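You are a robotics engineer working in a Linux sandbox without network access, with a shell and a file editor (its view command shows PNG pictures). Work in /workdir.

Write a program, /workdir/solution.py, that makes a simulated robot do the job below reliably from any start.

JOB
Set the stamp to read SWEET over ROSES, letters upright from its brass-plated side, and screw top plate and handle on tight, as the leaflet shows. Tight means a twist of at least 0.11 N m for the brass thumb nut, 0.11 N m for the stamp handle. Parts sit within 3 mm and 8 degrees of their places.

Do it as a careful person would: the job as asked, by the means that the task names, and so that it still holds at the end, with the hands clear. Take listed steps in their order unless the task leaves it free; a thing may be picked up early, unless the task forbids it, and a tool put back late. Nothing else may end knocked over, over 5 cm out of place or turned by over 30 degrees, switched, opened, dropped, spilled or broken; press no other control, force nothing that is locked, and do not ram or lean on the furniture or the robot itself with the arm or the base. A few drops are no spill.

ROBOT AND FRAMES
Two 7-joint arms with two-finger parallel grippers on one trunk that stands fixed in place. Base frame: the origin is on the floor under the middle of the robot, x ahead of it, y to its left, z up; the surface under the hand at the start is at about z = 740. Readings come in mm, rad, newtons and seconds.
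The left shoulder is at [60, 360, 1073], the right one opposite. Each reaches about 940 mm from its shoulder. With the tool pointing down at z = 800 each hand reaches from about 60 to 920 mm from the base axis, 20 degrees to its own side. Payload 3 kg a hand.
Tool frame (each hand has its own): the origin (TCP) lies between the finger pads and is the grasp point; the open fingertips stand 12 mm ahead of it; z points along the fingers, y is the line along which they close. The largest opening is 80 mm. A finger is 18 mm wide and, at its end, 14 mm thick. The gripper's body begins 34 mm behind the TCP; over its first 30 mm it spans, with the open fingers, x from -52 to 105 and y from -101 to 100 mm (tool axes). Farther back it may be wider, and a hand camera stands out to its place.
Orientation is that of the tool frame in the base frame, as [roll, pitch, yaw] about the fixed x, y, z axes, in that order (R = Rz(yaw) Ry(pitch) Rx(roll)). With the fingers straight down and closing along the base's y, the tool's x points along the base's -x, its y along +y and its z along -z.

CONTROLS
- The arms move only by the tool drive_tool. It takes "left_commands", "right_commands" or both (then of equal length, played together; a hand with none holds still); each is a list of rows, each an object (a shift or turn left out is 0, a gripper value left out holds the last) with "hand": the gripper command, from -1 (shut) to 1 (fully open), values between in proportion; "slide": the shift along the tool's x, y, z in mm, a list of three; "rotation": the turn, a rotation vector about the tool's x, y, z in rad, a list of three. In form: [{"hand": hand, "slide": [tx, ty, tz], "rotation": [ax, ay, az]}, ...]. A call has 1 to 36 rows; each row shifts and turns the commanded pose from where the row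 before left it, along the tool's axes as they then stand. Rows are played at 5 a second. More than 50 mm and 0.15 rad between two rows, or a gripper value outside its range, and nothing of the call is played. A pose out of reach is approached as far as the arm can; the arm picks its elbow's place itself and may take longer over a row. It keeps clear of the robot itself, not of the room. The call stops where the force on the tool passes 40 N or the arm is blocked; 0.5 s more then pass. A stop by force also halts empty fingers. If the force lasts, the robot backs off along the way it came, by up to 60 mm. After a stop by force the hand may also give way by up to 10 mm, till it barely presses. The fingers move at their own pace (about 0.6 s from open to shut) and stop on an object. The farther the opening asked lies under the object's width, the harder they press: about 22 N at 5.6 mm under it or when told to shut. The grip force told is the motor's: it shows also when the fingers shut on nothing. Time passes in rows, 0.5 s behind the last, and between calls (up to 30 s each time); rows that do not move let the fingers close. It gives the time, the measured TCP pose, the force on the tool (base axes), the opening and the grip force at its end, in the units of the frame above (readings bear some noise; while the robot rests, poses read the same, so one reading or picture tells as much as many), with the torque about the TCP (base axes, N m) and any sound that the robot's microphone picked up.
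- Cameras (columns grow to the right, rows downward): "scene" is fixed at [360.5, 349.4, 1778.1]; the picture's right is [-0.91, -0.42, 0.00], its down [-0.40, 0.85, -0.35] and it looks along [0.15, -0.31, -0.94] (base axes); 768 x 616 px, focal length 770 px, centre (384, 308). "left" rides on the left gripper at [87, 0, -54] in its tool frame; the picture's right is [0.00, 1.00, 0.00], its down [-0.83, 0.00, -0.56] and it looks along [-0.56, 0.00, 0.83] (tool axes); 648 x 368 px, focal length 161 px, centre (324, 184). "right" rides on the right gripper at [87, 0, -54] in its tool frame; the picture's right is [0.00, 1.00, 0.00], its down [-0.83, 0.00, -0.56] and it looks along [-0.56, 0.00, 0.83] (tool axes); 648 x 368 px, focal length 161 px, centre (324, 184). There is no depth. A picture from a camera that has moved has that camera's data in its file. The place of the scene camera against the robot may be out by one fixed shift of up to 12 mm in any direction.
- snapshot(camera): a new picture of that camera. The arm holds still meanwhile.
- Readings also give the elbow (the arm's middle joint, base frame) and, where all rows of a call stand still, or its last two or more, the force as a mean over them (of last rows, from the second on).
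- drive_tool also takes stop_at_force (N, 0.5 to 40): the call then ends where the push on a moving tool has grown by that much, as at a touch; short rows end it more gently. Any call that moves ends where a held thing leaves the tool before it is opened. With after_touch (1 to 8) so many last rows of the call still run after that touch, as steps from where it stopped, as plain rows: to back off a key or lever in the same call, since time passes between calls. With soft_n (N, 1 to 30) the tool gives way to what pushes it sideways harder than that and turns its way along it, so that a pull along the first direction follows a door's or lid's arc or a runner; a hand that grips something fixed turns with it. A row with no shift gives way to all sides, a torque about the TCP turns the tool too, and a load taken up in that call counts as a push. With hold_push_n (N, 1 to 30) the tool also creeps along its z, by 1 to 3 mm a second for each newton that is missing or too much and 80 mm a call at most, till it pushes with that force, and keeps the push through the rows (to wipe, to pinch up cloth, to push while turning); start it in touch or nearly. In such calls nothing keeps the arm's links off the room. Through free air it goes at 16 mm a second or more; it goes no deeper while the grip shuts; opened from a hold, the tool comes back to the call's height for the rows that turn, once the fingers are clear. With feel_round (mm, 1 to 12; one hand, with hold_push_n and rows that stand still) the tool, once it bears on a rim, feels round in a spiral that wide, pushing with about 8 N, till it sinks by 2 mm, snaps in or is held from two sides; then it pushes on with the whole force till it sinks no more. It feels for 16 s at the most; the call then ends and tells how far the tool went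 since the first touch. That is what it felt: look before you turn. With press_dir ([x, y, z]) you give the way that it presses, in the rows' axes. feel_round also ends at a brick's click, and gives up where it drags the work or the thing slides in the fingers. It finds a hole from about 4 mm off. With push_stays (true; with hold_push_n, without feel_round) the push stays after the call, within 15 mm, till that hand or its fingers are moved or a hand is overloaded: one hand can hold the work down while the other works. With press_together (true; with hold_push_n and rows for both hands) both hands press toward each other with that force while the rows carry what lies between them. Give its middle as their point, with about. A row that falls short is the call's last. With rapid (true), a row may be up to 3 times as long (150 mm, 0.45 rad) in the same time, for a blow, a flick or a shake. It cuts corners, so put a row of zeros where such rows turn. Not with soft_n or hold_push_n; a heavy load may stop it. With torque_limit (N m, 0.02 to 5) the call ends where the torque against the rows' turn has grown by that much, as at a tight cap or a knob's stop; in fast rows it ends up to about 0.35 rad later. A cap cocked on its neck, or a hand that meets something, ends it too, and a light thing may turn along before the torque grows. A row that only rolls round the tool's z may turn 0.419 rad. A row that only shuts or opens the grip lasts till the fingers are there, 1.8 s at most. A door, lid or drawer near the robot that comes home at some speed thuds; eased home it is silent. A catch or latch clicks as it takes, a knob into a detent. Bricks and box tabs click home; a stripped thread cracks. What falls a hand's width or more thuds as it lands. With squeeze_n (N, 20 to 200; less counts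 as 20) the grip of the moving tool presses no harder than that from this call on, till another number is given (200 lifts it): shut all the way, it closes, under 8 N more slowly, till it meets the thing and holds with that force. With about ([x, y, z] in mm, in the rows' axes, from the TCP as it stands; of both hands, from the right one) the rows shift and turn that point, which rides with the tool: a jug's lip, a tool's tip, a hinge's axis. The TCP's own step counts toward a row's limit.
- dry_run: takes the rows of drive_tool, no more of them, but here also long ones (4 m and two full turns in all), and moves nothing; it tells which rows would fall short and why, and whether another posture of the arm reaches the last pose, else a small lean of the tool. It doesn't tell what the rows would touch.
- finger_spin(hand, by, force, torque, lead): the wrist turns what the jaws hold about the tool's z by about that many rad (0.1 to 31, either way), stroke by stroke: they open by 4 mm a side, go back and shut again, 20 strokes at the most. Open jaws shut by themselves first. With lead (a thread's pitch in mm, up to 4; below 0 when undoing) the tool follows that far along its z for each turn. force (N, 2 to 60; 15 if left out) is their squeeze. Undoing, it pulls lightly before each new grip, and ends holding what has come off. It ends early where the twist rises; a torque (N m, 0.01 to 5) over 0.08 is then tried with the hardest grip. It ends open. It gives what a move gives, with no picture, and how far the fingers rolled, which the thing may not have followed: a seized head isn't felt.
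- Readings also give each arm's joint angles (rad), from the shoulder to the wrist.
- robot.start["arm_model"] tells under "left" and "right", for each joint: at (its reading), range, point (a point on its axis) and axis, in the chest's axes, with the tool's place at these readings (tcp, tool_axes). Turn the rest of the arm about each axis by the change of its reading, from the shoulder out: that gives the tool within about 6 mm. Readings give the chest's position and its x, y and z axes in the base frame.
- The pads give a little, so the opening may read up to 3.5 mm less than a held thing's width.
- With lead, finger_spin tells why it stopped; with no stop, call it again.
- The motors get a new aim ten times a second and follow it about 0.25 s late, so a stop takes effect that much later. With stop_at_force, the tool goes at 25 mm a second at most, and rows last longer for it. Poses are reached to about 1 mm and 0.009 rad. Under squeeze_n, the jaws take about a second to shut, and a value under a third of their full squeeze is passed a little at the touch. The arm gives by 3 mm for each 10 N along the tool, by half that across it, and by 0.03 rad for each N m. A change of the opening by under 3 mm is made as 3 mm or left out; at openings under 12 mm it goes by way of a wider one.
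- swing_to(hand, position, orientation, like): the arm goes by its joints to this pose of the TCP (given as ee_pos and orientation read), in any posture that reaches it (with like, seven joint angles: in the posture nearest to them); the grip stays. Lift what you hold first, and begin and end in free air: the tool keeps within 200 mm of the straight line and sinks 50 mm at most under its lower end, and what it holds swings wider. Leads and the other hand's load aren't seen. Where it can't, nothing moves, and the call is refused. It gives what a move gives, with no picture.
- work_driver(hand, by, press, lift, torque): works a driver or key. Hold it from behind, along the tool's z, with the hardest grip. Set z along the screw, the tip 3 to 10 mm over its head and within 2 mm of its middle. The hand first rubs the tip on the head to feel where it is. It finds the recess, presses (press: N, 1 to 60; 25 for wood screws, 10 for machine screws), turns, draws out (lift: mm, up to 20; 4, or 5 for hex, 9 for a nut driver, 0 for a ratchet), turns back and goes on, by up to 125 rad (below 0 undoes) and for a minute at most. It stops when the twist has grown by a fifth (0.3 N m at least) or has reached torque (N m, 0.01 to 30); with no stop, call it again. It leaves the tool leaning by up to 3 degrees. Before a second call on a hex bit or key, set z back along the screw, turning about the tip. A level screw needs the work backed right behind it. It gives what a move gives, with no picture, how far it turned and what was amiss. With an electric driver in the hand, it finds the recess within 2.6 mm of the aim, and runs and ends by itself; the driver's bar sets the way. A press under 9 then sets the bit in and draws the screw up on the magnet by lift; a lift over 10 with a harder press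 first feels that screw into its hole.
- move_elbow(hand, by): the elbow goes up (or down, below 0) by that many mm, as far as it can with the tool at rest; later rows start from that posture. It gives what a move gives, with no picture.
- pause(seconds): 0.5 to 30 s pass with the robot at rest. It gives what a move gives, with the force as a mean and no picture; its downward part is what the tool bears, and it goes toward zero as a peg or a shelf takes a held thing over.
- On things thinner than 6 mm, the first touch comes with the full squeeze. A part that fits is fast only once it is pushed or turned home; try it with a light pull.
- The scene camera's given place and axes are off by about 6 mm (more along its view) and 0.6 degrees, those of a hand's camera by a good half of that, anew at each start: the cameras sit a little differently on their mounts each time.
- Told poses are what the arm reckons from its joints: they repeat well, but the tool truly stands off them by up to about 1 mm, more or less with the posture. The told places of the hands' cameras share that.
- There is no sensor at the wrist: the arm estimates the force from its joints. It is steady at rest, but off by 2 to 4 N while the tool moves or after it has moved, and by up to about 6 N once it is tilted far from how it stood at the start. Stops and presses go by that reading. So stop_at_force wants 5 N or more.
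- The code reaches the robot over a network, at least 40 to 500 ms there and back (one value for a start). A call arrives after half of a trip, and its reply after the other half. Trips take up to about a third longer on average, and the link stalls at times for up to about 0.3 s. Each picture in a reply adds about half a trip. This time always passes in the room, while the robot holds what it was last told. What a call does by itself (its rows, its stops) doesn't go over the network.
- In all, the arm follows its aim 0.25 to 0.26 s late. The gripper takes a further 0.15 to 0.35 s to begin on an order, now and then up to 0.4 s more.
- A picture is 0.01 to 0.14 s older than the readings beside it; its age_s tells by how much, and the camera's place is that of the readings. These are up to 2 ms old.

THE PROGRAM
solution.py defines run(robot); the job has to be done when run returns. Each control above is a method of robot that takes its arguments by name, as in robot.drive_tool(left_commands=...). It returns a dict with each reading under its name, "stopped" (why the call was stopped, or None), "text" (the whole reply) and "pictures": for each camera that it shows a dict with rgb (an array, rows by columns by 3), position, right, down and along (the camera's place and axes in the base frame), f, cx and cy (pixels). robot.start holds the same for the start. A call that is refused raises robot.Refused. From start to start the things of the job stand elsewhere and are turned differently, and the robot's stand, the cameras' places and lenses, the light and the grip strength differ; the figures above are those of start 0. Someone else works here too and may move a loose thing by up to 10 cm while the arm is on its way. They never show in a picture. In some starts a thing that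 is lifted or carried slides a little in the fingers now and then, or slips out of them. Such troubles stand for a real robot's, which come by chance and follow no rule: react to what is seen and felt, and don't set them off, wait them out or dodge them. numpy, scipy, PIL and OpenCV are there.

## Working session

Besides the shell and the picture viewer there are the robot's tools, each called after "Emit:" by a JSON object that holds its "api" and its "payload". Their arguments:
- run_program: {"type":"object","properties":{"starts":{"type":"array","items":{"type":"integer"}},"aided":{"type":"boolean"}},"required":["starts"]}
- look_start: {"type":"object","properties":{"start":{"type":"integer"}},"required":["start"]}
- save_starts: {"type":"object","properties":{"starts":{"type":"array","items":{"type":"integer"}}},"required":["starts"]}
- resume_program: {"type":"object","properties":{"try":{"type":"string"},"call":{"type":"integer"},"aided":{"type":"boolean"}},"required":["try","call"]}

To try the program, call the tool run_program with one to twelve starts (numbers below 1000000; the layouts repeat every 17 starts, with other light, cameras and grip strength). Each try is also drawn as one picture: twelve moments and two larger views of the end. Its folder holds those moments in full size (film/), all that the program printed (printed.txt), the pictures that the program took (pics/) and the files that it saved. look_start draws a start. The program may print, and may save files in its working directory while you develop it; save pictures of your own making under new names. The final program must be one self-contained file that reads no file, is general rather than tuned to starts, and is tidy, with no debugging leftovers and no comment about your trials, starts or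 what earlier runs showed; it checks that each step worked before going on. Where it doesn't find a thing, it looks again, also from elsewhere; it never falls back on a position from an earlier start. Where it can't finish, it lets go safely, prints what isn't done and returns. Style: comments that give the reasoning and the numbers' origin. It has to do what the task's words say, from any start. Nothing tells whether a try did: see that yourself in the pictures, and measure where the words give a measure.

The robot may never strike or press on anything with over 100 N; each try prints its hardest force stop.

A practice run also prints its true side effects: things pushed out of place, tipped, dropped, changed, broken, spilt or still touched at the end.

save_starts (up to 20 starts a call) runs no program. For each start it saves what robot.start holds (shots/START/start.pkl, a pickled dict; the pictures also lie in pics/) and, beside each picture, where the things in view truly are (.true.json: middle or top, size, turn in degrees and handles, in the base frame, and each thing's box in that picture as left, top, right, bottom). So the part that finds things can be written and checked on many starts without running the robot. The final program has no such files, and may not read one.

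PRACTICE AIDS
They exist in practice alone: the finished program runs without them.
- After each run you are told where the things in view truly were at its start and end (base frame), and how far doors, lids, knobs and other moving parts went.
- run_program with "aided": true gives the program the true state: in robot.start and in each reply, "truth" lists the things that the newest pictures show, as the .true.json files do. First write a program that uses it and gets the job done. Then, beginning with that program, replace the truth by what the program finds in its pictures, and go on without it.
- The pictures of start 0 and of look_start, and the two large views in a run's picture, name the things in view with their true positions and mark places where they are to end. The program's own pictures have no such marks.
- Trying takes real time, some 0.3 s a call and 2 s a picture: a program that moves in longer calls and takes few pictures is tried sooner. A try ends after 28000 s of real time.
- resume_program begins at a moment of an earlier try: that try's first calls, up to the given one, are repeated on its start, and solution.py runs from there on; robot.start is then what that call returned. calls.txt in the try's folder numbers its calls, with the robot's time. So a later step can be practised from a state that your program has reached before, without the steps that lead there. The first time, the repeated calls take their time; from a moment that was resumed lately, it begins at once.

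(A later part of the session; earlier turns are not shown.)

```bash
cd /workdir; cat src/e_arm.py src/f_plan.py
```

```text
# --------------------------------------------------------------------------------------
# The arms
# --------------------------------------------------------------------------------------
class Arm:
    """One arm with its gripper and camera. Both arms share the latest readings."""

    def __init__(self, robot, name, readings):
        self.robot, self.name, self.readings = robot, name, readings
        self.side = 1 if name == "left" else -1
        self.mount = np.zeros(6)        # how its camera sits off the told place
        self.zero = None                # by how much it tells its height too high
        self.grip = None                # how it holds a part, while it does
        self.failures = []              # tool poses at which a grip went wrong
        model = robot.start["arm_model"][name]
        joints = np.array(model["point"])
        self.shoulder = joints[0] + robot.start["chest position"]
        self.upper = np.linalg.norm(joints[3] - joints[0])
        self.fore = np.linalg.norm(joints[4] - joints[3])
        self.fore_bend = np.arccos(abs(unit(joints[4] - joints[3]) @ model["axis"][4]))
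        to_tool = (model["tcp"] - joints[5]) @ np.array(model["tool_axes"]).T
        self.hand_length, self.hand_offset = abs(to_tool[2]), np.hypot(*to_tool[:2])
        self.roll_range = model["range"][6]

    @property
    def tool(self):
        return make_pose(self.levelled(self.readings[self.name + "_ee_pos"]),
                         rot("xyz", self.readings[self.name + "_orientation"]))

    @property
    def opening(self):
        return self.readings[self.name + "_width"]

    @property
    def joints(self):
        return self.readings[self.name + "_joint angles"]

    @property
    def flipped(self):
        """Whether its first joint has swung round. It then stands off its readings in
        another way than when it was calibrated, by some millimetres."""
        return abs(self.joints[0]) > 1.6

    def levelled(self, position):
        return position - UP * (self.zero or 0.0)

    def heading(self, position):
        return np.arctan2(*(position - self.shoulder)[1::-1])

    def unwound(self, tool):
        """The tool's yaw, counted so that the wrist need not pass its end stops."""
        here = np.allclose(tool, self.tool)
        roll = self.joints[6] if here else np.mean(self.roll_range)
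        middle = self.heading(tool[:3, 3]) + self.side * roll
        return middle + wrap(tool_angles(tool)[0] - middle)

    def strain(self, tool):
        """How awkward a pose is for the arm with its elbow up; infinite if out of reach."""
        position, along = tool[:3, 3], tool[:3, 2]
        forearm = np.append((position - self.shoulder)[:2], 0.0)
        for _ in range(4):      # the wrist sits off the tool's axis, toward the forearm
            offset = unit(forearm - (forearm @ along) * along)
            to_wrist = position - self.hand_length * along - self.hand_offset * offset - self.shoulder
            span = np.linalg.norm(to_wrist)
            at_wrist = np.arccos(np.clip((span ** 2 + self.fore ** 2 - self.upper ** 2)
                                         / (2 * span * self.fore), -1, 1))
            pitch = np.arcsin(to_wrist[2] / span) - at_wrist - self.fore_bend
            level = unit(to_wrist * (1, 1, 0))
            forearm = level * np.cos(pitch) + UP * np.sin(pitch)
            bend = np.arccos(np.clip(forearm @ along, -1, 1))
            if bend < 0.2 and 250 < span < 0.8 * (self.upper + self.fore):
                return 1.2      # a straight wrist: the arm gets there by swinging its elbow out
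        twist = np.arccos(np.clip(unit(np.cross(forearm, along)) @ np.cross(UP, level), -1, 1))
        roll = self.side * np.arctan2(-offset @ tool[:3, 1], -offset @ tool[:3, 0])
        roll = abs(wrap(roll - np.mean(self.roll_range))) - np.ptp(self.roll_range) / 2
        slack = self.upper + self.fore - span
        # Keep off the stretched or folded elbow and the wrist's end stops.
        if slack < 8 or span < 250 or twist > 2.0 or roll > -0.15:
            return np.inf
        return 10 / slack + 0.1 / bend + 0.3 * twist ** 2 - 0.1 / roll

    def grudge(self, tool):
        """An extra cost for a grip like those that have failed, so that another is tried."""
        return 1.5 * sum(np.linalg.norm((tool - failed)[:3, 3]) < 15 and np.abs(tool - failed)[:3, :3].max() < 0.1
                         for failed in self.failures)

    def between(self, start, goal, step, turn=0.14):
        """Poses along the straight line to goal, the wrist turning the way that it can."""
        a, b = (np.r_[pose[:3, 3], self.unwound(pose), tool_angles(pose)[1]] for pose in (start, goal))
        count = int(max(np.linalg.norm((b - a)[:3]) / step, np.linalg.norm((b - a)[3:]) / turn)) + 1
        return [tool_pose(c[:3], *c[3:]) for c in np.linspace(a, b, count + 1)[1:-1]] + [goal]

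    def call(self, control, **arguments):
        try:
            reply = getattr(self.robot, control)(**arguments)
        except self.robot.Refused as refusal:
            raise Mishap(f"the {self.name} arm refused: {refusal}") from refusal
        self.readings.update(reply)
        if self.grip and abs(self.opening - self.grip.width) > 3.5:
            kind, self.grip = self.grip.kind, None
            raise Mishap(f"the {kind.name} slipped out of the fingers")
        return reply

    def play(self, poses, opening=None, **options):
        """Drive through the poses; returns why the arm stopped short, or None."""
        while poses:
            rows, last = [], self.tool
            for pose in poses[:36]:
                step, last = inv(last) @ pose, pose
                rows.append({"slide": step[:3, 3].tolist(),
                             "rotation": Rotation.from_matrix(step[:3, :3]).as_rotvec().tolist()})
            if opening is not None:
                rows[0]["hand"] = opening / 40 - 1
            stopped = self.call("drive_tool", **{self.name + "_commands": rows}, **options)["stopped"]
            if stopped:
                return stopped
            poses = poses[36:]
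            if poses:           # go on from where the arm really got
                poses = self.between(self.tool, poses[0], 45) + poses[1:]
        return None

    def move(self, *goals, step=40.0, opening=None):
        """Move through free air along straight lines, more gently with a part."""
        step = min(step, 25.0) if self.grip else step
        for attempt in range(2):
            poses, last = [], self.tool
            for goal in goals:
                poses, last = poses + self.between(last, goal, step), goal
            stopped = self.play(poses, opening)
            if stopped:
                raise Mishap(f"the {self.name} arm was stopped: {stopped}")
            miss = inv(goals[-1]) @ self.tool
            if np.linalg.norm(miss[:3, 3]) < 4 and Rotation.from_matrix(miss[:3, :3]).magnitude() < 0.04:
                return
            goals = goals[-1:]
        raise Mishap(f"the {self.name} arm fell short")

    def retreat(self, rest):
        """Get out of any posture: up and back without turning, then by the joints."""
        for position in (self.tool[:3, 3] + 60 * UP, rest[:3, 3]):
            start = self.tool
            count = int(np.linalg.norm(position - start[:3, 3]) / 30) + 2
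            self.play([make_pose(point, start[:3, :3]) for point in np.linspace(start[:3, 3], position, count)[1:]])
        self.swing(rest)

    def swing(self, goal):
        """Go by the joints, into the plain posture with the elbow up."""
        heading = self.heading(goal[:3, 3])
        like = [-self.side * heading, 0.25, 0.0, 2.1, 0.0, 0.8, self.side * (self.unwound(goal) - heading)]
        self.call("swing_to", hand=self.name, position=(goal[:3, 3] + UP * (self.zero or 0.0)).tolist(), like=like,
                  orientation=Rotation.from_matrix(goal[:3, :3]).as_euler("xyz").tolist())

    def feel(self, goal, step=1.5, force=6.0):
        """Creep down toward goal; returns whether something was touched on the way."""
        stopped = self.play(self.between(self.tool, goal, step), stop_at_force=force)
        return stopped is not None or (self.tool - goal)[2, 3] > 2.5      # the stop comes late

    def settle(self, goal, tolerance=0.3, tries=3):
        """The joints stick by about half a millimetre: nudge until the error is small."""
        for _ in range(tries):
            if np.linalg.norm((self.tool - goal)[:2, 3]) < tolerance:
                break
            self.play([goal])

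    def set_opening(self, opening):
        return self.play([self.tool], opening)

    def let_go(self, opening):
        self.grip = None
        self.set_opening(opening)

    def spin(self, angle, pitch, twist):
        """Turn what is between the fingers; returns whether the twist was reached."""
        self.grip = None
        stopped = self.call("finger_spin", hand=self.name, by=angle, lead=pitch, torque=twist)["stopped"]
        return stopped is not None and "torque asked" in stopped

    def look(self):
        picture = self.robot.snapshot(camera=self.name)["pictures"][self.name]
        picture = dict(picture, position=self.levelled(picture["position"]))
        return View(picture, self.tool, self.opening, self.mount)



# --------------------------------------------------------------------------------------
# Planning
# --------------------------------------------------------------------------------------
TRAVEL = 102.0          # the TCP's height over the table on its way: a held block clears the studs
PAD_POINT = 6.0         # the pads' middle of contact, ahead of the TCP
ALL_ROUND = np.radians(np.arange(0, 360, 30))


@lru_cache(maxsize=None)
def hand_points(opening):
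    return np.vstack([box.surface(float(np.clip(-box.high[2] / 7, 3, 14))) for box in hand_boxes(opening)])


class Relief:
    """All that stands on the table as a height map, to keep the hand clear of it.

    Whatever is clear of a height map can be reached from straight above.
    """
    STEP, CORNER, CELLS = 2.0, np.array([150.0, -800.0]), (520, 800)
    MARGINS = ((2, np.inf), (4, 2.0), (8, 0.6), (16, 0.15))     # room in mm, and the cost of less

    def __init__(self, table, boxes, heaps):
        self.heights = np.full(self.CELLS, table, np.float32)
        for box in boxes:
            low, high = (self.cell(bound) for bound in (box.corners().min(0), box.corners().max(0)))
            xs, ys = np.mgrid[low[0]:high[0] + 1, low[1]:high[1] + 1]
            ground = np.dstack([np.dstack([xs, ys]) * self.STEP + self.CORNER, 0 * xs])
            self.heights[xs, ys] = np.maximum(self.heights[xs, ys], box.top(ground))
        self.grown = [self.widened(self.heights, room) for room, _ in self.MARGINS]
        self.soft = np.zeros(self.CELLS, np.float32)
        self.soft[self.cell(heaps)] = heaps[:, 2]
        self.soft = self.widened(self.soft, 4)

    def cell(self, points):
        index = np.rint((np.asarray(points)[..., :2] - self.CORNER) / self.STEP).astype(int)
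        return tuple(np.clip(index[..., k], 0, self.CELLS[k] - 1) for k in (0, 1))

    def widened(self, heights, radius):
        size = 2 * int(radius / self.STEP) + 1
        return cv2.dilate(heights, cv2.getStructuringElement(cv2.MORPH_ELLIPSE, (size, size)))

    def cramp(self, points):
        """What it costs to have the hand's points here; infinite if they would hit."""
        cell, z = self.cell(points), points[:, 2]
        cost = max(0.0, (self.soft[cell] - z).max()) / 12       # a cloth may be brushed
        for grown, (_, price) in zip(self.grown, self.MARGINS):
            if (grown[cell] + 1.0 > z).any():
                return cost + price
        return cost

    def open_places(self, arms):
        """Level places with the most room round them, that both arms reach well."""
        rough = (self.widened(self.heights, 24) + self.widened(-self.heights, 24) > 1) | (self.soft > 0)
        room = ndimage.distance_transform_edt((self.heights < self.heights.min() + BOARD_TOP + 2)
                                              & (self.soft == 0)) * self.STEP
        places = level_grid((520, 0, 0), 140, 280, 20).reshape(-1, 3)
        places[:, 2] = self.heights[self.cell(places)]
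        far = np.max([np.linalg.norm((places - arm.shoulder)[:, :2], axis=1) for arm in arms], 0)
        worth = np.minimum(room[self.cell(places)], 110) - np.abs(places[:, 0] - 460) / 10
        worth[rough[self.cell(places)] | (far > 730)] = 0
        chosen = []
        while worth.max() > 40 and len(chosen) < 12:
            chosen.append(places[worth.argmax()])
            worth[np.linalg.norm(places - chosen[-1], axis=1) < 70] = 0
        return chosen


@dataclass
class Grip:
    kind: Kind
    tool: np.ndarray        # the tool's pose at the part
    hold: np.ndarray        # the part's pose in the tool once the fingers have squared it
    width: float
    opening: float
    cost: float


@dataclass
class Plan:
    arm: Arm
    grip: Grip
    release: np.ndarray     # the tool's pose where it lets go
    cost: float


def grip_pose(point, tips, yaw, lean):
    """The tool with its pads' middle over a point and its fingertips' lowest corner at tips."""
    tool = tool_pose(point, yaw, lean)
    tool = shifted(tool, -PAD_POINT * tool[:3, 2])
    return at_height(tool, tips + 12 * np.cos(lean) + 9 * abs(np.sin(lean)))


def grips(part, for_seating):
    """The ways to take a part, whether or not the arm can: for its seat, or to shift it."""
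    kind, pose = part.kind, part.pose
    bottom, width, skews = lowest_point(kind, pose), kind.width, [0.0]
    leans = (0, -0.12, 0.12, -0.24, 0.24, -0.4, 0.4, -0.52, 0.52, -0.62, 0.7, 0.85, 0.93, 1.02)
    if kind is PLATE:       # by its long edges, at or near the middle
        yaws = yaw_of(pose) + np.array([0.5, -0.5]) * np.pi
        spots = [(carry(pose, (0, y, 3)), abs(y) / 20) for y in (0, -10, 10, -25, 25)]
        spots = [(point, point[2] - 3 - 29 * abs(pose[2, 0]) + rise, cost + extra)
                 for point, cost in spots for rise, extra in ((-3, 0), (1.5, 0.5), (3, 2))]
    elif np.sin(part.tilt) > 0.5:       # lying: across the axis, as low as the ground allows
        yaws = np.arctan2(pose[1, 2], pose[0, 2]) + np.array([0, np.pi])
        point = carry(pose, UP * kind.waist)
        spots = [(point, max(bottom + rise, point[2] - 11), cost) for rise, cost in ((2, 0), (6, 0.4), (11, 1.2))]
    else:
        yaws = yaw_of(pose) + (ALL_ROUND[::3] if kind is LETTER else ALL_ROUND)
        depth = kind.grip_depth
        if kind is LETTER:  # shutting fingers square a block that is turned by up to 25 degrees
            skews = [0.0, -0.2, 0.2, -0.4, 0.4]
            depth, width = (15, STEM) if part.tilt > 2 else (depth if for_seating else 13, HEAD)
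        spots = [(part.middle, bottom + kind.height - depth, 0.0)]
    if for_seating:         # what is screwed must be on the tool's axis
        leans = leans[:5] if kind is LETTER else (0,)
    for yaw, skew, lean, (point, tips, cost) in product(yaws, skews, leans, spots):
        if kind is PLATE:
            lean += np.arcsin(pose[:3, 2] @ (np.cos(yaw), np.sin(yaw), 0))
        hold = inv(grip_pose(point, tips, yaw, lean)) @ pose
        for gap, extra in ((9, 0.0), (5, 0.7)):     # on each side of the part
            yield Grip(kind, grip_pose(point, tips, yaw + skew, lean), hold, width, width + 2 * gap,
                       cost + extra + 3 * abs(skew) + (3 if for_seating else 0.5) * abs(lean))


def effort(arm, relief, tool, opening):
    """The cost of coming down to a pose from the travelling height."""
    cost = arm.strain(tool)
    if cost < np.inf:
        cost += relief.cramp(carry(tool, hand_points(opening)))
    if cost < np.inf:
        cost += 0.3 * arm.strain(at_height(tool, TABLE_Z + TRAVEL))
    return cost


def cheapest(arms, relief, options, best_release):
    """The best plan over arms and grips; best_release(arm, grip) gives (cost, pose)."""
    best = Plan(None, None, None, np.inf)
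    for grip, arm in product(sorted(options, key=lambda grip: grip.cost), arms):
        if grip.cost >= best.cost:
            break
        cost = grip.cost + arm.grudge(grip.tool) + effort(arm, relief, grip.tool, grip.opening)
        if cost < best.cost:
            cost += relief.cramp(carry(grip.tool, hand_points(grip.width))) / 2
        if cost < best.cost:
            more, release = best_release(arm, grip)
            if cost + more < best.cost:
                best = Plan(arm, grip, release, cost + more)
    return best


def plan_seating(arms, relief, part, seat):
    """How to bring a part to its seat in one grip."""
    unread = part.kind is LETTER and part.letter is None
    if unread or part.tilt > 0.3 or (part.kind is PLATE and abs(part.pose[2, 0]) > 0.04):
        return Plan(None, None, None, np.inf)
    turns = {LETTER.name: [0], PLATE.name: [0, np.pi]}.get(part.kind.name, ALL_ROUND)

    def best_release(arm, grip):
        options = []
        for pose in turned(seat, turns):
            tool = pose @ inv(grip.hold)
            # The fingers themselves come down to the neighbours; the rest must have room.
            options.append((effort(arm, relief, shifted(tool, 24 * UP), grip.width) + arm.strain(tool), tool))
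        return min(options, key=lambda option: option[0])

    return cheapest(arms, relief, grips(part, True), best_release)


def plan_shifting(arms, relief, part, kit):
    """How to set a part down at an open place, if possible more upright."""
    kind, known = part.kind, {}
    if kind is PLATE:       # only its rests leave room for the fingertips under its edges
        places, yaws = [carry(kit, (REST_X, 0, REST_TOP))], yaw_of(kit) + np.array([0.5, -0.5]) * np.pi
    else:
        places, yaws = relief.open_places(arms), ALL_ROUND

    def set_down(arm, grip, lean):
        options = [(np.inf, None)]
        for place, yaw in product(places, yaws):
            tool = tool_pose(place, yaw, lean)
            pose = tool @ grip.hold
            shift = place - (*carry(pose, UP * kind.height / 2)[:2], lowest_point(kind, pose))
            tool = shifted(tool, shift)
            # What is left lying is best stood up from the end that points to the shoulder.
            askew = np.hypot(*pose[:2, 2]) - pose[:2, 2] @ unit((arm.shoulder - place)[:2])
            options.append((effort(arm, relief, shifted(tool, UP), grip.opening) + askew, tool))
        return min(options, key=lambda option: option[0])

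    def best_release(arm, grip):
        lean, axis = tool_angles(grip.tool)[1], grip.hold[:3, 2]
        if part.tilt > 2:           # upside down: lay it on its side first
            leans = [(lean + way * turn, 0.0) for way in (1, -1) for turn in (1.5, 1.3)]
        elif part.tilt > 0.5:       # stand it up; it rights itself from the last few degrees
            upright = np.arctan2(axis[0], -axis[2])
            leans = [(upright - np.sign(upright) * short, 5 * short) for short in (0, 0.07, 0.14)]
            leans += [(lean, 6.0)] + [(upright - np.sign(upright) * 0.5, 1.0)] * (kind is NUT)
        else:
            leans = [(lean, 0.0)]
        options = [(np.inf, None)]
        for lean, extra in leans:
            key = (arm.name, round(lean, 2), grip.opening, *np.round(grip.hold[:3, 2:], 1).ravel())
            if -0.8 < lean < 1.2:
                if key not in known:
                    known[key] = set_down(arm, grip, lean)
                options.append((known[key][0] + extra, known[key][1]))
        return min(options, key=lambda option: option[0])

    return cheapest(arms, relief, grips(part, False), best_release)


def route(arm, relief, start, goal, points):
    """Waypoints to the goal on which these points of the tool's frame keep clear."""
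    detours = [(0, 0, 0), (0, 0, 50), (-50, 0, 0), (-30, 50, 0), (-30, -50, 0), (-110, 0, 0),
               (-110, 70, 0), (-110, -70, 0), (-220, 0, 50)]
    options = []
    for out, back in sorted(product(detours, detours), key=lambda pair: np.abs(pair).sum()):
        goals = [shifted(start, out)] * any(out) + [shifted(goal, back)] * any(back) + [goal]
        poses = [pose for a, b in zip([start] + goals, goals) for pose in arm.between(a, b, 20)]
        costs = [relief.cramp(carry(pose, points)) + min(arm.strain(pose), 20) / 2 for pose in poses]
        options.append((max(costs) + np.abs([out, back]).sum() / 200, goals))
        if max(costs) < max(costs[0], costs[-1]) + 0.7:     # hardly worse than its ends
            break
    cost, goals = min(options, key=lambda option: option[0])
    if cost == np.inf:
        raise Mishap(f"the {arm.name} arm has no clear way")
    return goals
```

```bash
cd /workdir; cat src/g_job.py
```

```text
# --------------------------------------------------------------------------------------
# The job
# --------------------------------------------------------------------------------------
@dataclass
class Step:
    name: str
    kind: Kind
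    seat: np.ndarray        # the part's pose in the holder's frame
    letter: str = None


PLATE_TOP = POST_TOP + PLATE_THICK
# The leaflet's order. A letter reads toward the holder's -y when seen from the brass plate.
STEPS = ([Step(f"letter {k % 5 + 1} of {WORDS[k // 5]}", LETTER,
               flat_pose(*POCKETS[k], DECK_TOP - HEAD_FOOT, -np.pi / 2), letter)
          for k, letter in enumerate("".join(WORDS))]
         + [Step("the top plate", PLATE, flat_pose(0, 0, POST_TOP, 0)),
            Step("the left thumb nut", NUT, flat_pose(0, STUD_Y, PLATE_TOP, 0)),
            Step("the right thumb nut", NUT, flat_pose(0, -STUD_Y, PLATE_TOP, 0)),
            Step("the handle", HANDLE, flat_pose(0, 0, PLATE_TOP, 0))])

@dataclass
class Fit:
    """How a part meets its seat. Heights count from where it is home."""
    aparts: tuple           # how far it is off the middle; up to the first it goes in
    heights: tuple          # and how high it then comes to bear
    entered: float          # under this height it is surely in
    lowest: float           # it is lowered no farther


# A block's narrower rubber goes 3 mm into a pocket that its stem still misses. The fingers
# can't follow it down between the letters. Nuts and handle ride up their hollow's chamfer.
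FITS = {LETTER.name: Fit((0.45, 0.5, 1.45, 1.55), (0.0, 13.0, 13.0, 15.8), 11.0, 8.5),
        PLATE.name: Fit((0.7, 0.9), (0.0, 13.0), 6.0, -3.0),
        NUT.name: Fit((0.8, 2.2), (5.2, 7.7), 6.4, 0.0),
        HANDLE.name: Fit((0.8, 2.2), (5.2, 8.0), 7.2, 0.0)}
TWISTS = {NUT.name: 0.165, HANDLE.name: 0.22}    # well over the 0.11 asked: the reading is coarse
PITCH = 0.8                                     # of the M5 studs

LOOKOUTS = ((560, 220, 1000, 0.2), (700, 350, 1050, 0.2), (450, 120, 1050, 0.0))    # x, y, z, lean
# Each arm's views of its half of the kit: x, y, z, yaw, lean. The first six cover the
# table; the turned and leaning ones tell the camera's place on the hand from the kit's.
TOUR = ((-200, 290, 160, 0, 0), (-200, 90, 160, 0, 0), (-60, 90, 160, 0, 0), (50, 90, 160, 0, 0),
        (50, 290, 160, 0, 0), (-60, 290, 160, 0, 0), (-10, 187, 110, 1.4, 0),
        (-40, 187, 110, 0, 0.4), (0, 187, 110, 0, -0.4), (-10, 187, 110, -1.4, 0), (0, 20, 125, 0, 0))
UNFOLDED = 530.0        # with the TCP so far from the shoulder, the upper arm leans forward
# Further views when something has gone wrong: a part may have rolled far, or be hidden.
WIDE_TOUR = ((-320, 50, 160, 0, 0), (-320, 260, 160, 0, 0), (-220, 440, 160, 0, 0),
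             (0, 440, 160, 0, 0), (20, 150, 130, -0.8, -0.3), (-120, 60, 130, 0.8, 0))
HOVER = 50.0            # over a grip: the camera sees the part clear of the fingers


class Job:
    def __init__(self, robot):
        readings = dict(robot.start)
        self.arms = [Arm(robot, name, readings) for name in ("left", "right")]
        self.kit = None
        self.holder = np.eye(4)         # its pose in the kit's frame
        self.leaflet, self.heaps = [], np.zeros((0, 3))
        self.loose, self.done = [], []
        self.placed = None              # once this step's part is in: the arm, and its pose there
        self.misses = []                # places where a close look did not bear the survey out
        self.mishaps = 0

    # ---- What is where -----------------------------------------------------------------
    def seat(self, step):
        return self.kit @ self.holder @ step.seat

    def fitted_boxes(self, but=None):
        return [box for step in self.done if step.kind is not but
                for box in Part(step.kind, self.seat(step)).boxes()]

    def relief(self, without=None):
        boxes = [box.moved(self.kit) for box in [BOARD] + FIXTURES] + self.fitted_boxes() + self.leaflet
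        boxes += [box for part in self.loose if part is not without for box in part.boxes()]
        return Relief(self.kit[2, 3], boxes, self.heaps)

    def approach(self, arms, point):
        """The arm and its pose that put the shut fingers on a point most easily."""
        relief = self.relief()
        return min(((arm, grip_pose(point, point[2], yaw, 0)) for arm, yaw in product(arms, ALL_ROUND)),
                   key=lambda option: effort(option[0], relief, shifted(option[1], 20 * UP), 0))

    def forget(self, part):
        self.loose = [other for other in self.loose if other is not part]

    def look_out(self):
        for x, y, z, lean in LOOKOUTS:
            for arm in self.arms:
                arm.move(tool_pose((x, arm.side * y, z), 0, lean))
            kit = find_kit([arm.look() for arm in self.arms])
            if kit is not None:
                self.kit = at_height(kit, TABLE_Z)
                return
        raise Mishap("the project board was not found")

    def level(self, arm):
        """Touch the nearer rack's top, so that the arm knows its height over the kit."""
        for y in (187, 232, 142):       # somewhere else, should something lie there
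            height = self.touch(*self.approach([arm], carry(self.kit, (-25, arm.side * y, RACK_TOP))), 40, 20)
            if height is not None and abs(height) < 6:
                arm.zero = height
                return
        self.kit = None
        raise Mishap("the rack was not met where it was seen")

    def tour(self, arm):
        """Pictures of the arm's half of the table."""
        if arm.zero is None:
            self.level(arm)
        stations, relief, views = list(TOUR), self.relief(), []
        if self.mishaps:        # from other places each time
            stations += list(WIDE_TOUR + np.random.default_rng(self.mishaps).uniform(
                -1, 1, (len(WIDE_TOUR), 5)) * (30, 30, 0, 0.5, 0))
        for x, y, z, yaw, lean in stations:
            place = carry(self.kit, (x, arm.side * y, z))
            pose = tool_pose(place, arm.heading(place) + arm.side * yaw if yaw else 0, lean)
            for shift in sorted(range(-150, 300, 10), key=abs):
                near = shifted(pose, shift * unit((arm.shoulder - place) * (1, 1, 0)))
                if arm.strain(near) + relief.cramp(carry(near, hand_points(80))) < 1.5:
                    self.travel(arm, near, 80)
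                    views.append(arm.look())
                    break
        return views

    def calibrated_views(self):
        """Both arms' tours, brought to agree on where the kit is."""
        tours, kits = [self.tour(arm) for arm in self.arms], []
        for arm, views in zip(self.arms, tours):
            arm.mount, kit, share = calibrate(views, self.kit)
            kits.append(kit)
            if share < 0.6:
                self.kit = None
                raise Mishap("the board is not where it was")
        self.kit = shifted(kits[0], (kits[1] - kits[0])[:3, 3] / 2)
        for views, kit in zip(tours, kits):
            for view in views:
                view.correct(self.kit @ inv(kit))
        return tours[0] + tours[1]

    def survey(self):
        """Find all that lies about."""
        views = self.calibrated_views()
        self.leaflet, self.heaps = find_surroundings(views, self.kit)
        fitted = [Part(step.kind, self.seat(step)) for step in self.done]
        for view in views:
            weigh_colours(view, self.kit, self.fitted_boxes(), self.leaflet)
        for part in fitted:
            explain(views, part)
        shelves = [shelf.moved(self.kit) for shelf in SHELVES]
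        shelves += [part.boxes()[0] for part in fitted + self.loose if part.kind is PLATE]
        self.loose = [part for part in find_parts(views, shelves)
                      if all(np.linalg.norm(part.middle - other.middle) > 8 for other in fitted)]
        if all(part.kind is not PLATE for part in fitted):
            self.loose += filter(None, [find_plate(views, self.kit, (-60, 0), 225, 200)])

    def screens(self):
        """What hides things from the cameras; the plate is clear."""
        return [box.moved(self.kit) for box in [DECK] + POSTS] + self.fitted_boxes(but=PLATE)

    def measure_holder(self, view, hiding=()):
        """Bring the kit's and the holder's frames up to date."""
        screens = self.screens() + list(hiding)
        kit = sight_kit(view, self.kit, screens)
        if kit is None:
            raise Mishap("the board is not where it was")
        self.kit, self.holder = kit, inv(kit) @ sight_holder(view, kit, len(self.done), screens)

    # ---- Moving ------------------------------------------------------------------------
    def high(self, pose):
        return at_height(pose, max(pose[2, 3], self.kit[2, 3] + TRAVEL))

    def cross(self, arm, goal, opening=None):
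        """Rise, go over everything to the place above goal, and come down to it."""
        points = hand_points(round(arm.opening if opening is None else opening))
        if arm.grip:
            points = np.vstack([points] + [box.surface(5) for box in Part(arm.grip.kind, arm.grip.hold).boxes()])
        relief = self.relief()
        if arm.tool[2, 3] < self.high(arm.tool)[2, 3] - 2:
            arm.move(self.high(arm.tool), step=25)
        # The shoulder flips, if at all, where the upper arm passes the upright. Near
        # that place it takes only a small swing to undo it.
        out = (goal[:3, 3] - arm.shoulder) * (1, 1, 0)
        upright = arm.shoulder + unit(out) * min(np.linalg.norm(out), UNFOLDED)
        upright = at_height(tool_pose(upright, tool_angles(goal)[0]), self.kit[2, 3] + 190)
        for _ in range(2):
            if arm.flipped or (arm.joints[1] < 0 and np.linalg.norm(out) > UNFOLDED):
                arm.move(*route(arm, relief, arm.tool, upright, points), opening=opening)
                if arm.flipped:
                    arm.swing(upright)
            arm.move(*route(arm, relief, arm.tool, self.high(goal), points), opening=opening)
            if not arm.flipped:
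                break
        if goal[2, 3] < self.high(goal)[2, 3] - 2:
            arm.move(goal, step=25)

    def park(self, arm):
        rest = tool_pose((570, arm.side * 550, 940))        # out of the other arm's way
        if np.linalg.norm((arm.tool - rest)[:3, 3]) > 10:
            try:
                self.cross(arm, rest)
            except Mishap:
                arm.retreat(rest)

    def travel(self, arm, goal, opening=None):
        self.park(self.arms[arm is self.arms[0]])
        self.cross(arm, goal, opening)

    def touch(self, arm, tool, above, below):
        """How far over this pose the shut fingers meet something; None if they don't."""
        self.travel(arm, shifted(tool, above * UP), 0)
        height = (arm.tool - tool)[2, 3] if arm.feel(shifted(tool, -below * UP)) else None
        arm.move(shifted(tool, (above + max(height or 0, 0)) * UP), step=15)
        return height

    # ---- Picking up and putting down ---------------------------------------------------
    def choose(self, step, shifts):
        """The part to take for a step, how to take it, and whether that is to its seat."""
        parts = ([part for part in self.loose if part.kind is step.kind and part.letter == step.letter]
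                 or [part for part in self.loose if part.kind is step.kind and part.letter is None])
        if not parts:
            raise Mishap("its part was not found")
        # Of like parts, one that has fallen on the holder goes first, a doubtful one last.
        ranks = [sum(np.linalg.norm(part.middle - miss) < 15 for miss in self.misses)
                 - 1.5 * (CRADLE.moved(self.kit).top(part.middle) > 0) for part in parts]
        parts = [part for part, rank in zip(parts, ranks) if rank == min(ranks)]
        reliefs = [self.relief(part) for part in parts]
        options = [(plan_seating(self.arms, relief, part, self.seat(step)), part)
                   for part, relief in zip(parts, reliefs)]
        seating, part = min(options, key=lambda option: option[0].cost)
        if seating.cost > 4 + 2 * shifts:       # awkward: a second grip from an open place is safer
            options = [(plan_shifting(self.arms, relief, part, self.kit), part)
                       for part, relief in zip(parts, reliefs)]
            shifting, other = min(options, key=lambda option: option[0].cost)
            if shifting.cost < seating.cost:
                return other, shifting, False
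        if seating.cost == np.inf:
            raise Mishap("its part is out of reach")
        return part, seating, True

    def confirm(self, part, plan):
        """Look at a part from over its grip. If it is where it was, fit the grip to it."""
        arm, tool = plan.arm, plan.grip.tool
        yaw, lean = tool_angles(tool)
        opening, relief = max(plan.grip.opening, 46), self.relief(part)

        def drawback(hover):
            aslant = max(0.0, 0.65 - steepness(carry(hover, CAMERA), part))
            return (effort(arm, relief, hover, opening) + 25 * aslant
                    + 3 * abs(tool_angles(hover)[1]) + (hover - tool)[2, 3] / 40)

        leans = {np.clip(lean, -limit, limit) for limit in (0.25, 0.4, 1.2)}
        self.travel(arm, min((tool_pose(tool[:3, 3] + height * UP, yaw, other)
                              for height in (HOVER, HOVER + 20, HOVER + 45) for other in leans), key=drawback), opening)
        view = arm.look()
        sight_kit(view, self.kit, self.screens())
        weigh_colours(view, self.kit, self.fitted_boxes(), self.leaflet)
        found = recognise(view, self.kit, part)
        if found is None:
            self.misses.append(part.middle)
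            raise Mishap(f"the {part.kind.name} is not where it was")
        change = found.pose @ inv(part.pose)
        same = (np.linalg.norm(found.middle - part.middle) < 2.5 and np.abs(change - np.eye(4))[:3, :3].max() < 0.15
                and found.letter == part.letter)
        part.pose, part.letter = found.pose, found.letter
        plan.grip.tool = tool_pose(carry(change, tool[:3, 3]) - view.lifted * UP, yaw + yaw_of(change), lean)
        return same

    def pick(self, part, plan):
        """Grip the part and lift it."""
        arm, grip = plan.arm, plan.grip
        arm.move(shifted(grip.tool, HOVER * UP), opening=grip.opening)
        if arm.feel(grip.tool, 5, 8) and arm.tool[2, 3] > grip.tool[2, 3] + 3:
            arm.failures.append(grip.tool)
            raise Mishap(f"the fingers met something over the {part.kind.name}")
        arm.settle(grip.tool, 0.5, 2)
        arm.set_opening(0)
        if abs(arm.opening - (grip.width - 0.8)) > 1.6:     # the pads give by 0.8 mm
            arm.failures.append(grip.tool)
            arm.set_opening(grip.opening)
            raise Mishap(f"the grip on the {part.kind.name} failed")
        # The fingers centre it along their line; across it, it stays where it was.
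        grip.hold = shifted(grip.hold, (inv(arm.tool) @ grip.tool)[:3, 3] * (1, 0, 1))
        arm.grip = grip
        self.forget(part)

    def put_down(self, arm, release):
        grip = arm.grip
        self.travel(arm, shifted(release, 14 * UP))
        if not arm.feel(shifted(release, -8 * UP), 2):
            raise Mishap(f"the {grip.kind.name} met no ground")
        pose = arm.tool @ grip.hold
        arm.let_go(grip.opening)
        arm.move(shifted(arm.tool, 40 * UP), step=10)
        return pose

    def fetch(self, step):
        """Get the step's part into the fingers, upright and so that it can be seated."""
        shifts = 0
        for _ in range(16):
            part, plan, direct = self.choose(step, shifts)
            if not self.confirm(part, plan):
                continue
            self.pick(part, plan)
            if direct:
                return plan
            kind = part.kind
            down = Part(kind, self.put_down(plan.arm, plan.release), letter=part.letter)
            if kind is PLATE:
                down.pose = laid_down(self.kit, down.pose)
            else:       # it settles into the nearest of its ways to rest
                tilt, height = min(kind.rests, key=lambda rest: abs(rest[0] - down.tilt))
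                yaw = np.arctan2(*down.pose[1::-1, 2]) if np.sin(tilt) > 0.1 else yaw_of(down.pose)
                level = lowest_point(kind, plan.release @ plan.grip.hold)
                down.pose = resting(kind, (*down.middle[:2], level + height), yaw, tilt)
            self.loose.append(down)
            shifts += 1
        raise Mishap("its part could not be got ready")

    # ---- Seating -----------------------------------------------------------------------
    def aim(self, step, plan):
        """Carry the part over its seat and measure both. Gives the tool's pose for home,
        and how far a block's face is seen off its place across the fingers."""
        arm, kind, hold = plan.arm, step.kind, plan.grip.hold
        turn = inv(self.seat(step)) @ plan.release @ hold       # the symmetry that was chosen
        turn = flat_pose(0, 0, 0, yaw_of(turn) if kind is not LETTER else 0)
        self.travel(arm, self.high(plan.release))
        view, seen = arm.look(), None
        self.measure_holder(view, Part(kind, view.tool @ hold).boxes() * (kind is not PLATE))
        if kind is LETTER:
            face = match_face([view], [view.tool @ hold], 8, step.letter)
            seen = (inv(view.tool) @ face.pose - hold)[0, 3]
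            if face.score < 0.45 or abs(seen) > 6:
                raise Mishap("the block has slid in the fingers")
        home = self.seat(step) @ turn @ inv(hold)
        return tool_pose(home[:3, 3] - view.lifted * UP, *tool_angles(home)), seen

    def insert(self, arm, kind, home, seen):
        """Lower the part until it enters. Where it comes to bear on a rim, lift it and try
        the likeliest place that is left; sliding it over the rim would drag the board along.

        The belief is over where the seat is and how far the part has sagged in the fingers.
        """
        fit, step = FITS[kind.name], 0.15
        places, sags = level_grid((0, 0, 0), 5, 5, step), np.arange(-2, 5.1, 0.25)[:, None, None]
        # To the slanting camera, a sag of 1 mm looks like a shift of 1.5 mm.
        aside = 0 * sags if seen is None else seen - 1.5 * sags
        belief = ((bell(sags, 0.5) + 0.02) * bell(aside, 1.2)
                  * bell(np.linalg.norm(places + 0.7 * aside[..., None] * home[:3, 0], axis=-1), 0.6))
        start = fit.heights[-1] + 8
        for _ in range(20):
            chance = ndimage.gaussian_filter(belief.sum(0), 0.5 / step)     # the arm's own scatter
            goal = shifted(home, places[np.unravel_index(chance.argmax(), chance.shape)])
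            arm.move(shifted(goal, start * UP), step=15)
            arm.settle(shifted(goal, start * UP))
            arm.feel(shifted(goal, fit.lowest * UP))
            *off, height = (arm.tool - home)[:3, 3]
            apart = np.linalg.norm(places[..., :2] - off, axis=-1)
            bearing = np.maximum(sags + np.interp(apart, fit.aparts, fit.heights), fit.lowest)
            belief *= ndimage.gaussian_filter(bell(height - bearing, 0.4), (0, 0.25 / step, 0.25 / step)) + 0.01
            if height < fit.entered or belief[:, apart < fit.aparts[0] + 0.3].sum() > 0.95 * belief.sum():
                return
            start = max(fit.heights[-1], height) + 2.5
            arm.move(at_height(arm.tool, home[2, 3] + start))
        raise Mishap(f"the {kind.name} did not enter")

    def release(self, arm, home):
        """The fingers don't fit between the letters: a block drops the last bit by itself."""
        if arm.grip.kind is LETTER:
            arm.move(at_height(arm.tool, home[2, 3] + 10.5))
        arm.let_go(arm.grip.width + 12)

    def gap(self, step):
        """Press lightly on the placed part's top; returns how far it is over its seat."""
        (arm, home), top = self.placed, carry(self.seat(step), UP * step.kind.height)
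        tool = grip_pose(top, top[2], *tool_angles(home))
        arm.move(at_height(arm.tool, max(arm.tool[2, 3], tool[2, 3] + 18)), step=15)    # before the fingers shut
        return self.touch(arm, tool, 18, 7)

    def screw(self, step):
        """Spin the part down its stud until it twice takes the twist and sinks no more."""
        (arm, home), kind, seat = self.placed, step.kind, self.seat(step)
        twist, stops, last = TWISTS[kind.name], 0, np.inf
        # The fingertips stay 1.5 mm higher than they first took it, well clear of the plate.
        around = grip_pose(seat[:3, 3], seat[2, 3] + kind.height - kind.grip_depth + 1.5, *tool_angles(home))
        if arm.grip:
            arm.spin(2 * np.pi, PITCH, twist)       # a first turn, to catch the thread
        for _ in range(12):
            gap = self.gap(step)
            if gap is None or not -2 < gap < 10:
                self.placed = None
                raise Mishap(f"the {kind.name} is not on its stud")
            if last - gap < 0.3:
                if stops >= 2 and gap < 1.5:
                    return
                if not stops:                       # the fingers slip round it before that twist
                    twist = max(twist - 0.02, 0.13)
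            arm.set_opening(kind.width + 16)
            arm.feel(around, 4, 8)
            turn = np.clip(2 * np.pi * (gap / PITCH + 1), 2 * np.pi, 31)
            stops, last = stops + 1 if arm.spin(turn, PITCH / 8, twist) else 0, gap
        raise Mishap(f"the {kind.name} did not get tight")

    def verify(self, step):
        """Feel that the part is down on its seat, and read a letter once more."""
        arm, gap = self.placed[0], self.gap(step)
        seated = gap is not None and abs(gap) < 1.5
        if seated and step.kind is LETTER:
            arm.move(self.high(arm.tool), step=15, opening=40)
            view = arm.look()
            self.measure_holder(view, Part(LETTER, self.seat(step)).boxes())
            seated = match_face([view], [self.seat(step)], 3, step.letter).score > 0.6
        if not seated:
            self.placed = None
            raise Mishap(f"{step.name} is not seated")

    def notice_placed(self, step):
        """A mishap may have left the step's part in its place all the same."""
        seat = self.seat(step)
        for part in self.loose:
            off = inv(seat) @ part.pose
            if (part.kind is step.kind and part.letter == step.letter and part.tilt < 0.2
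                    and np.linalg.norm(off[:2, 3]) < 3 and abs(off[2, 3]) < 7
                    and (part.kind is not LETTER or abs(yaw_of(off)) < 0.2)):
                self.forget(part)
                self.placed = self.approach(self.arms, carry(seat, UP * step.kind.height))

    def do(self, step):
        self.notice_placed(step)
        if self.placed is None:
            plan = self.fetch(step)
            home, seen = self.aim(step, plan)
            self.insert(plan.arm, step.kind, home, seen)
            self.placed = (plan.arm, home)
            if step.kind.name not in TWISTS:
                self.release(plan.arm, home)
        if step.kind.name in TWISTS:
            self.screw(step)
        else:
            self.verify(step)
        self.placed = None
        self.done.append(step)

    # ---- The whole ---------------------------------------------------------------------
    def free_hands(self):
        """After a mishap: put back what is still held, and raise the hands."""
        for arm in self.arms:
            if arm.grip:
                try:
                    self.put_down(arm, arm.grip.tool)
                except Mishap as mishap:
                    print(f"Putting the part back: {mishap}.")
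            arm.let_go(min(max(arm.opening + 10, 36), 80))

    def work(self):
        while len(self.done) < len(STEPS) and self.mishaps < 8:
            try:
                if self.mishaps:
                    self.free_hands()
                if self.kit is None:
                    self.look_out()
                self.survey()
                for step in STEPS[len(self.done):]:
                    self.do(step)
            except Mishap as mishap:
                print(f"At {STEPS[len(self.done)].name}: {mishap}.")
                self.mishaps += 1

    def finish(self):
        try:
            self.free_hands()
            for arm in self.arms if self.kit is not None else ():
                self.park(arm)
        except Mishap as mishap:
            print(f"Clearing the hands: {mishap}.")
        left = [step.name for step in STEPS[len(self.done):]]
        print("Not done: " + ", ".join(left) + "." if left else "The stamp is set and screwed tight.")


def run(robot):
    job = Job(robot)
    job.work()
    job.finish()
```

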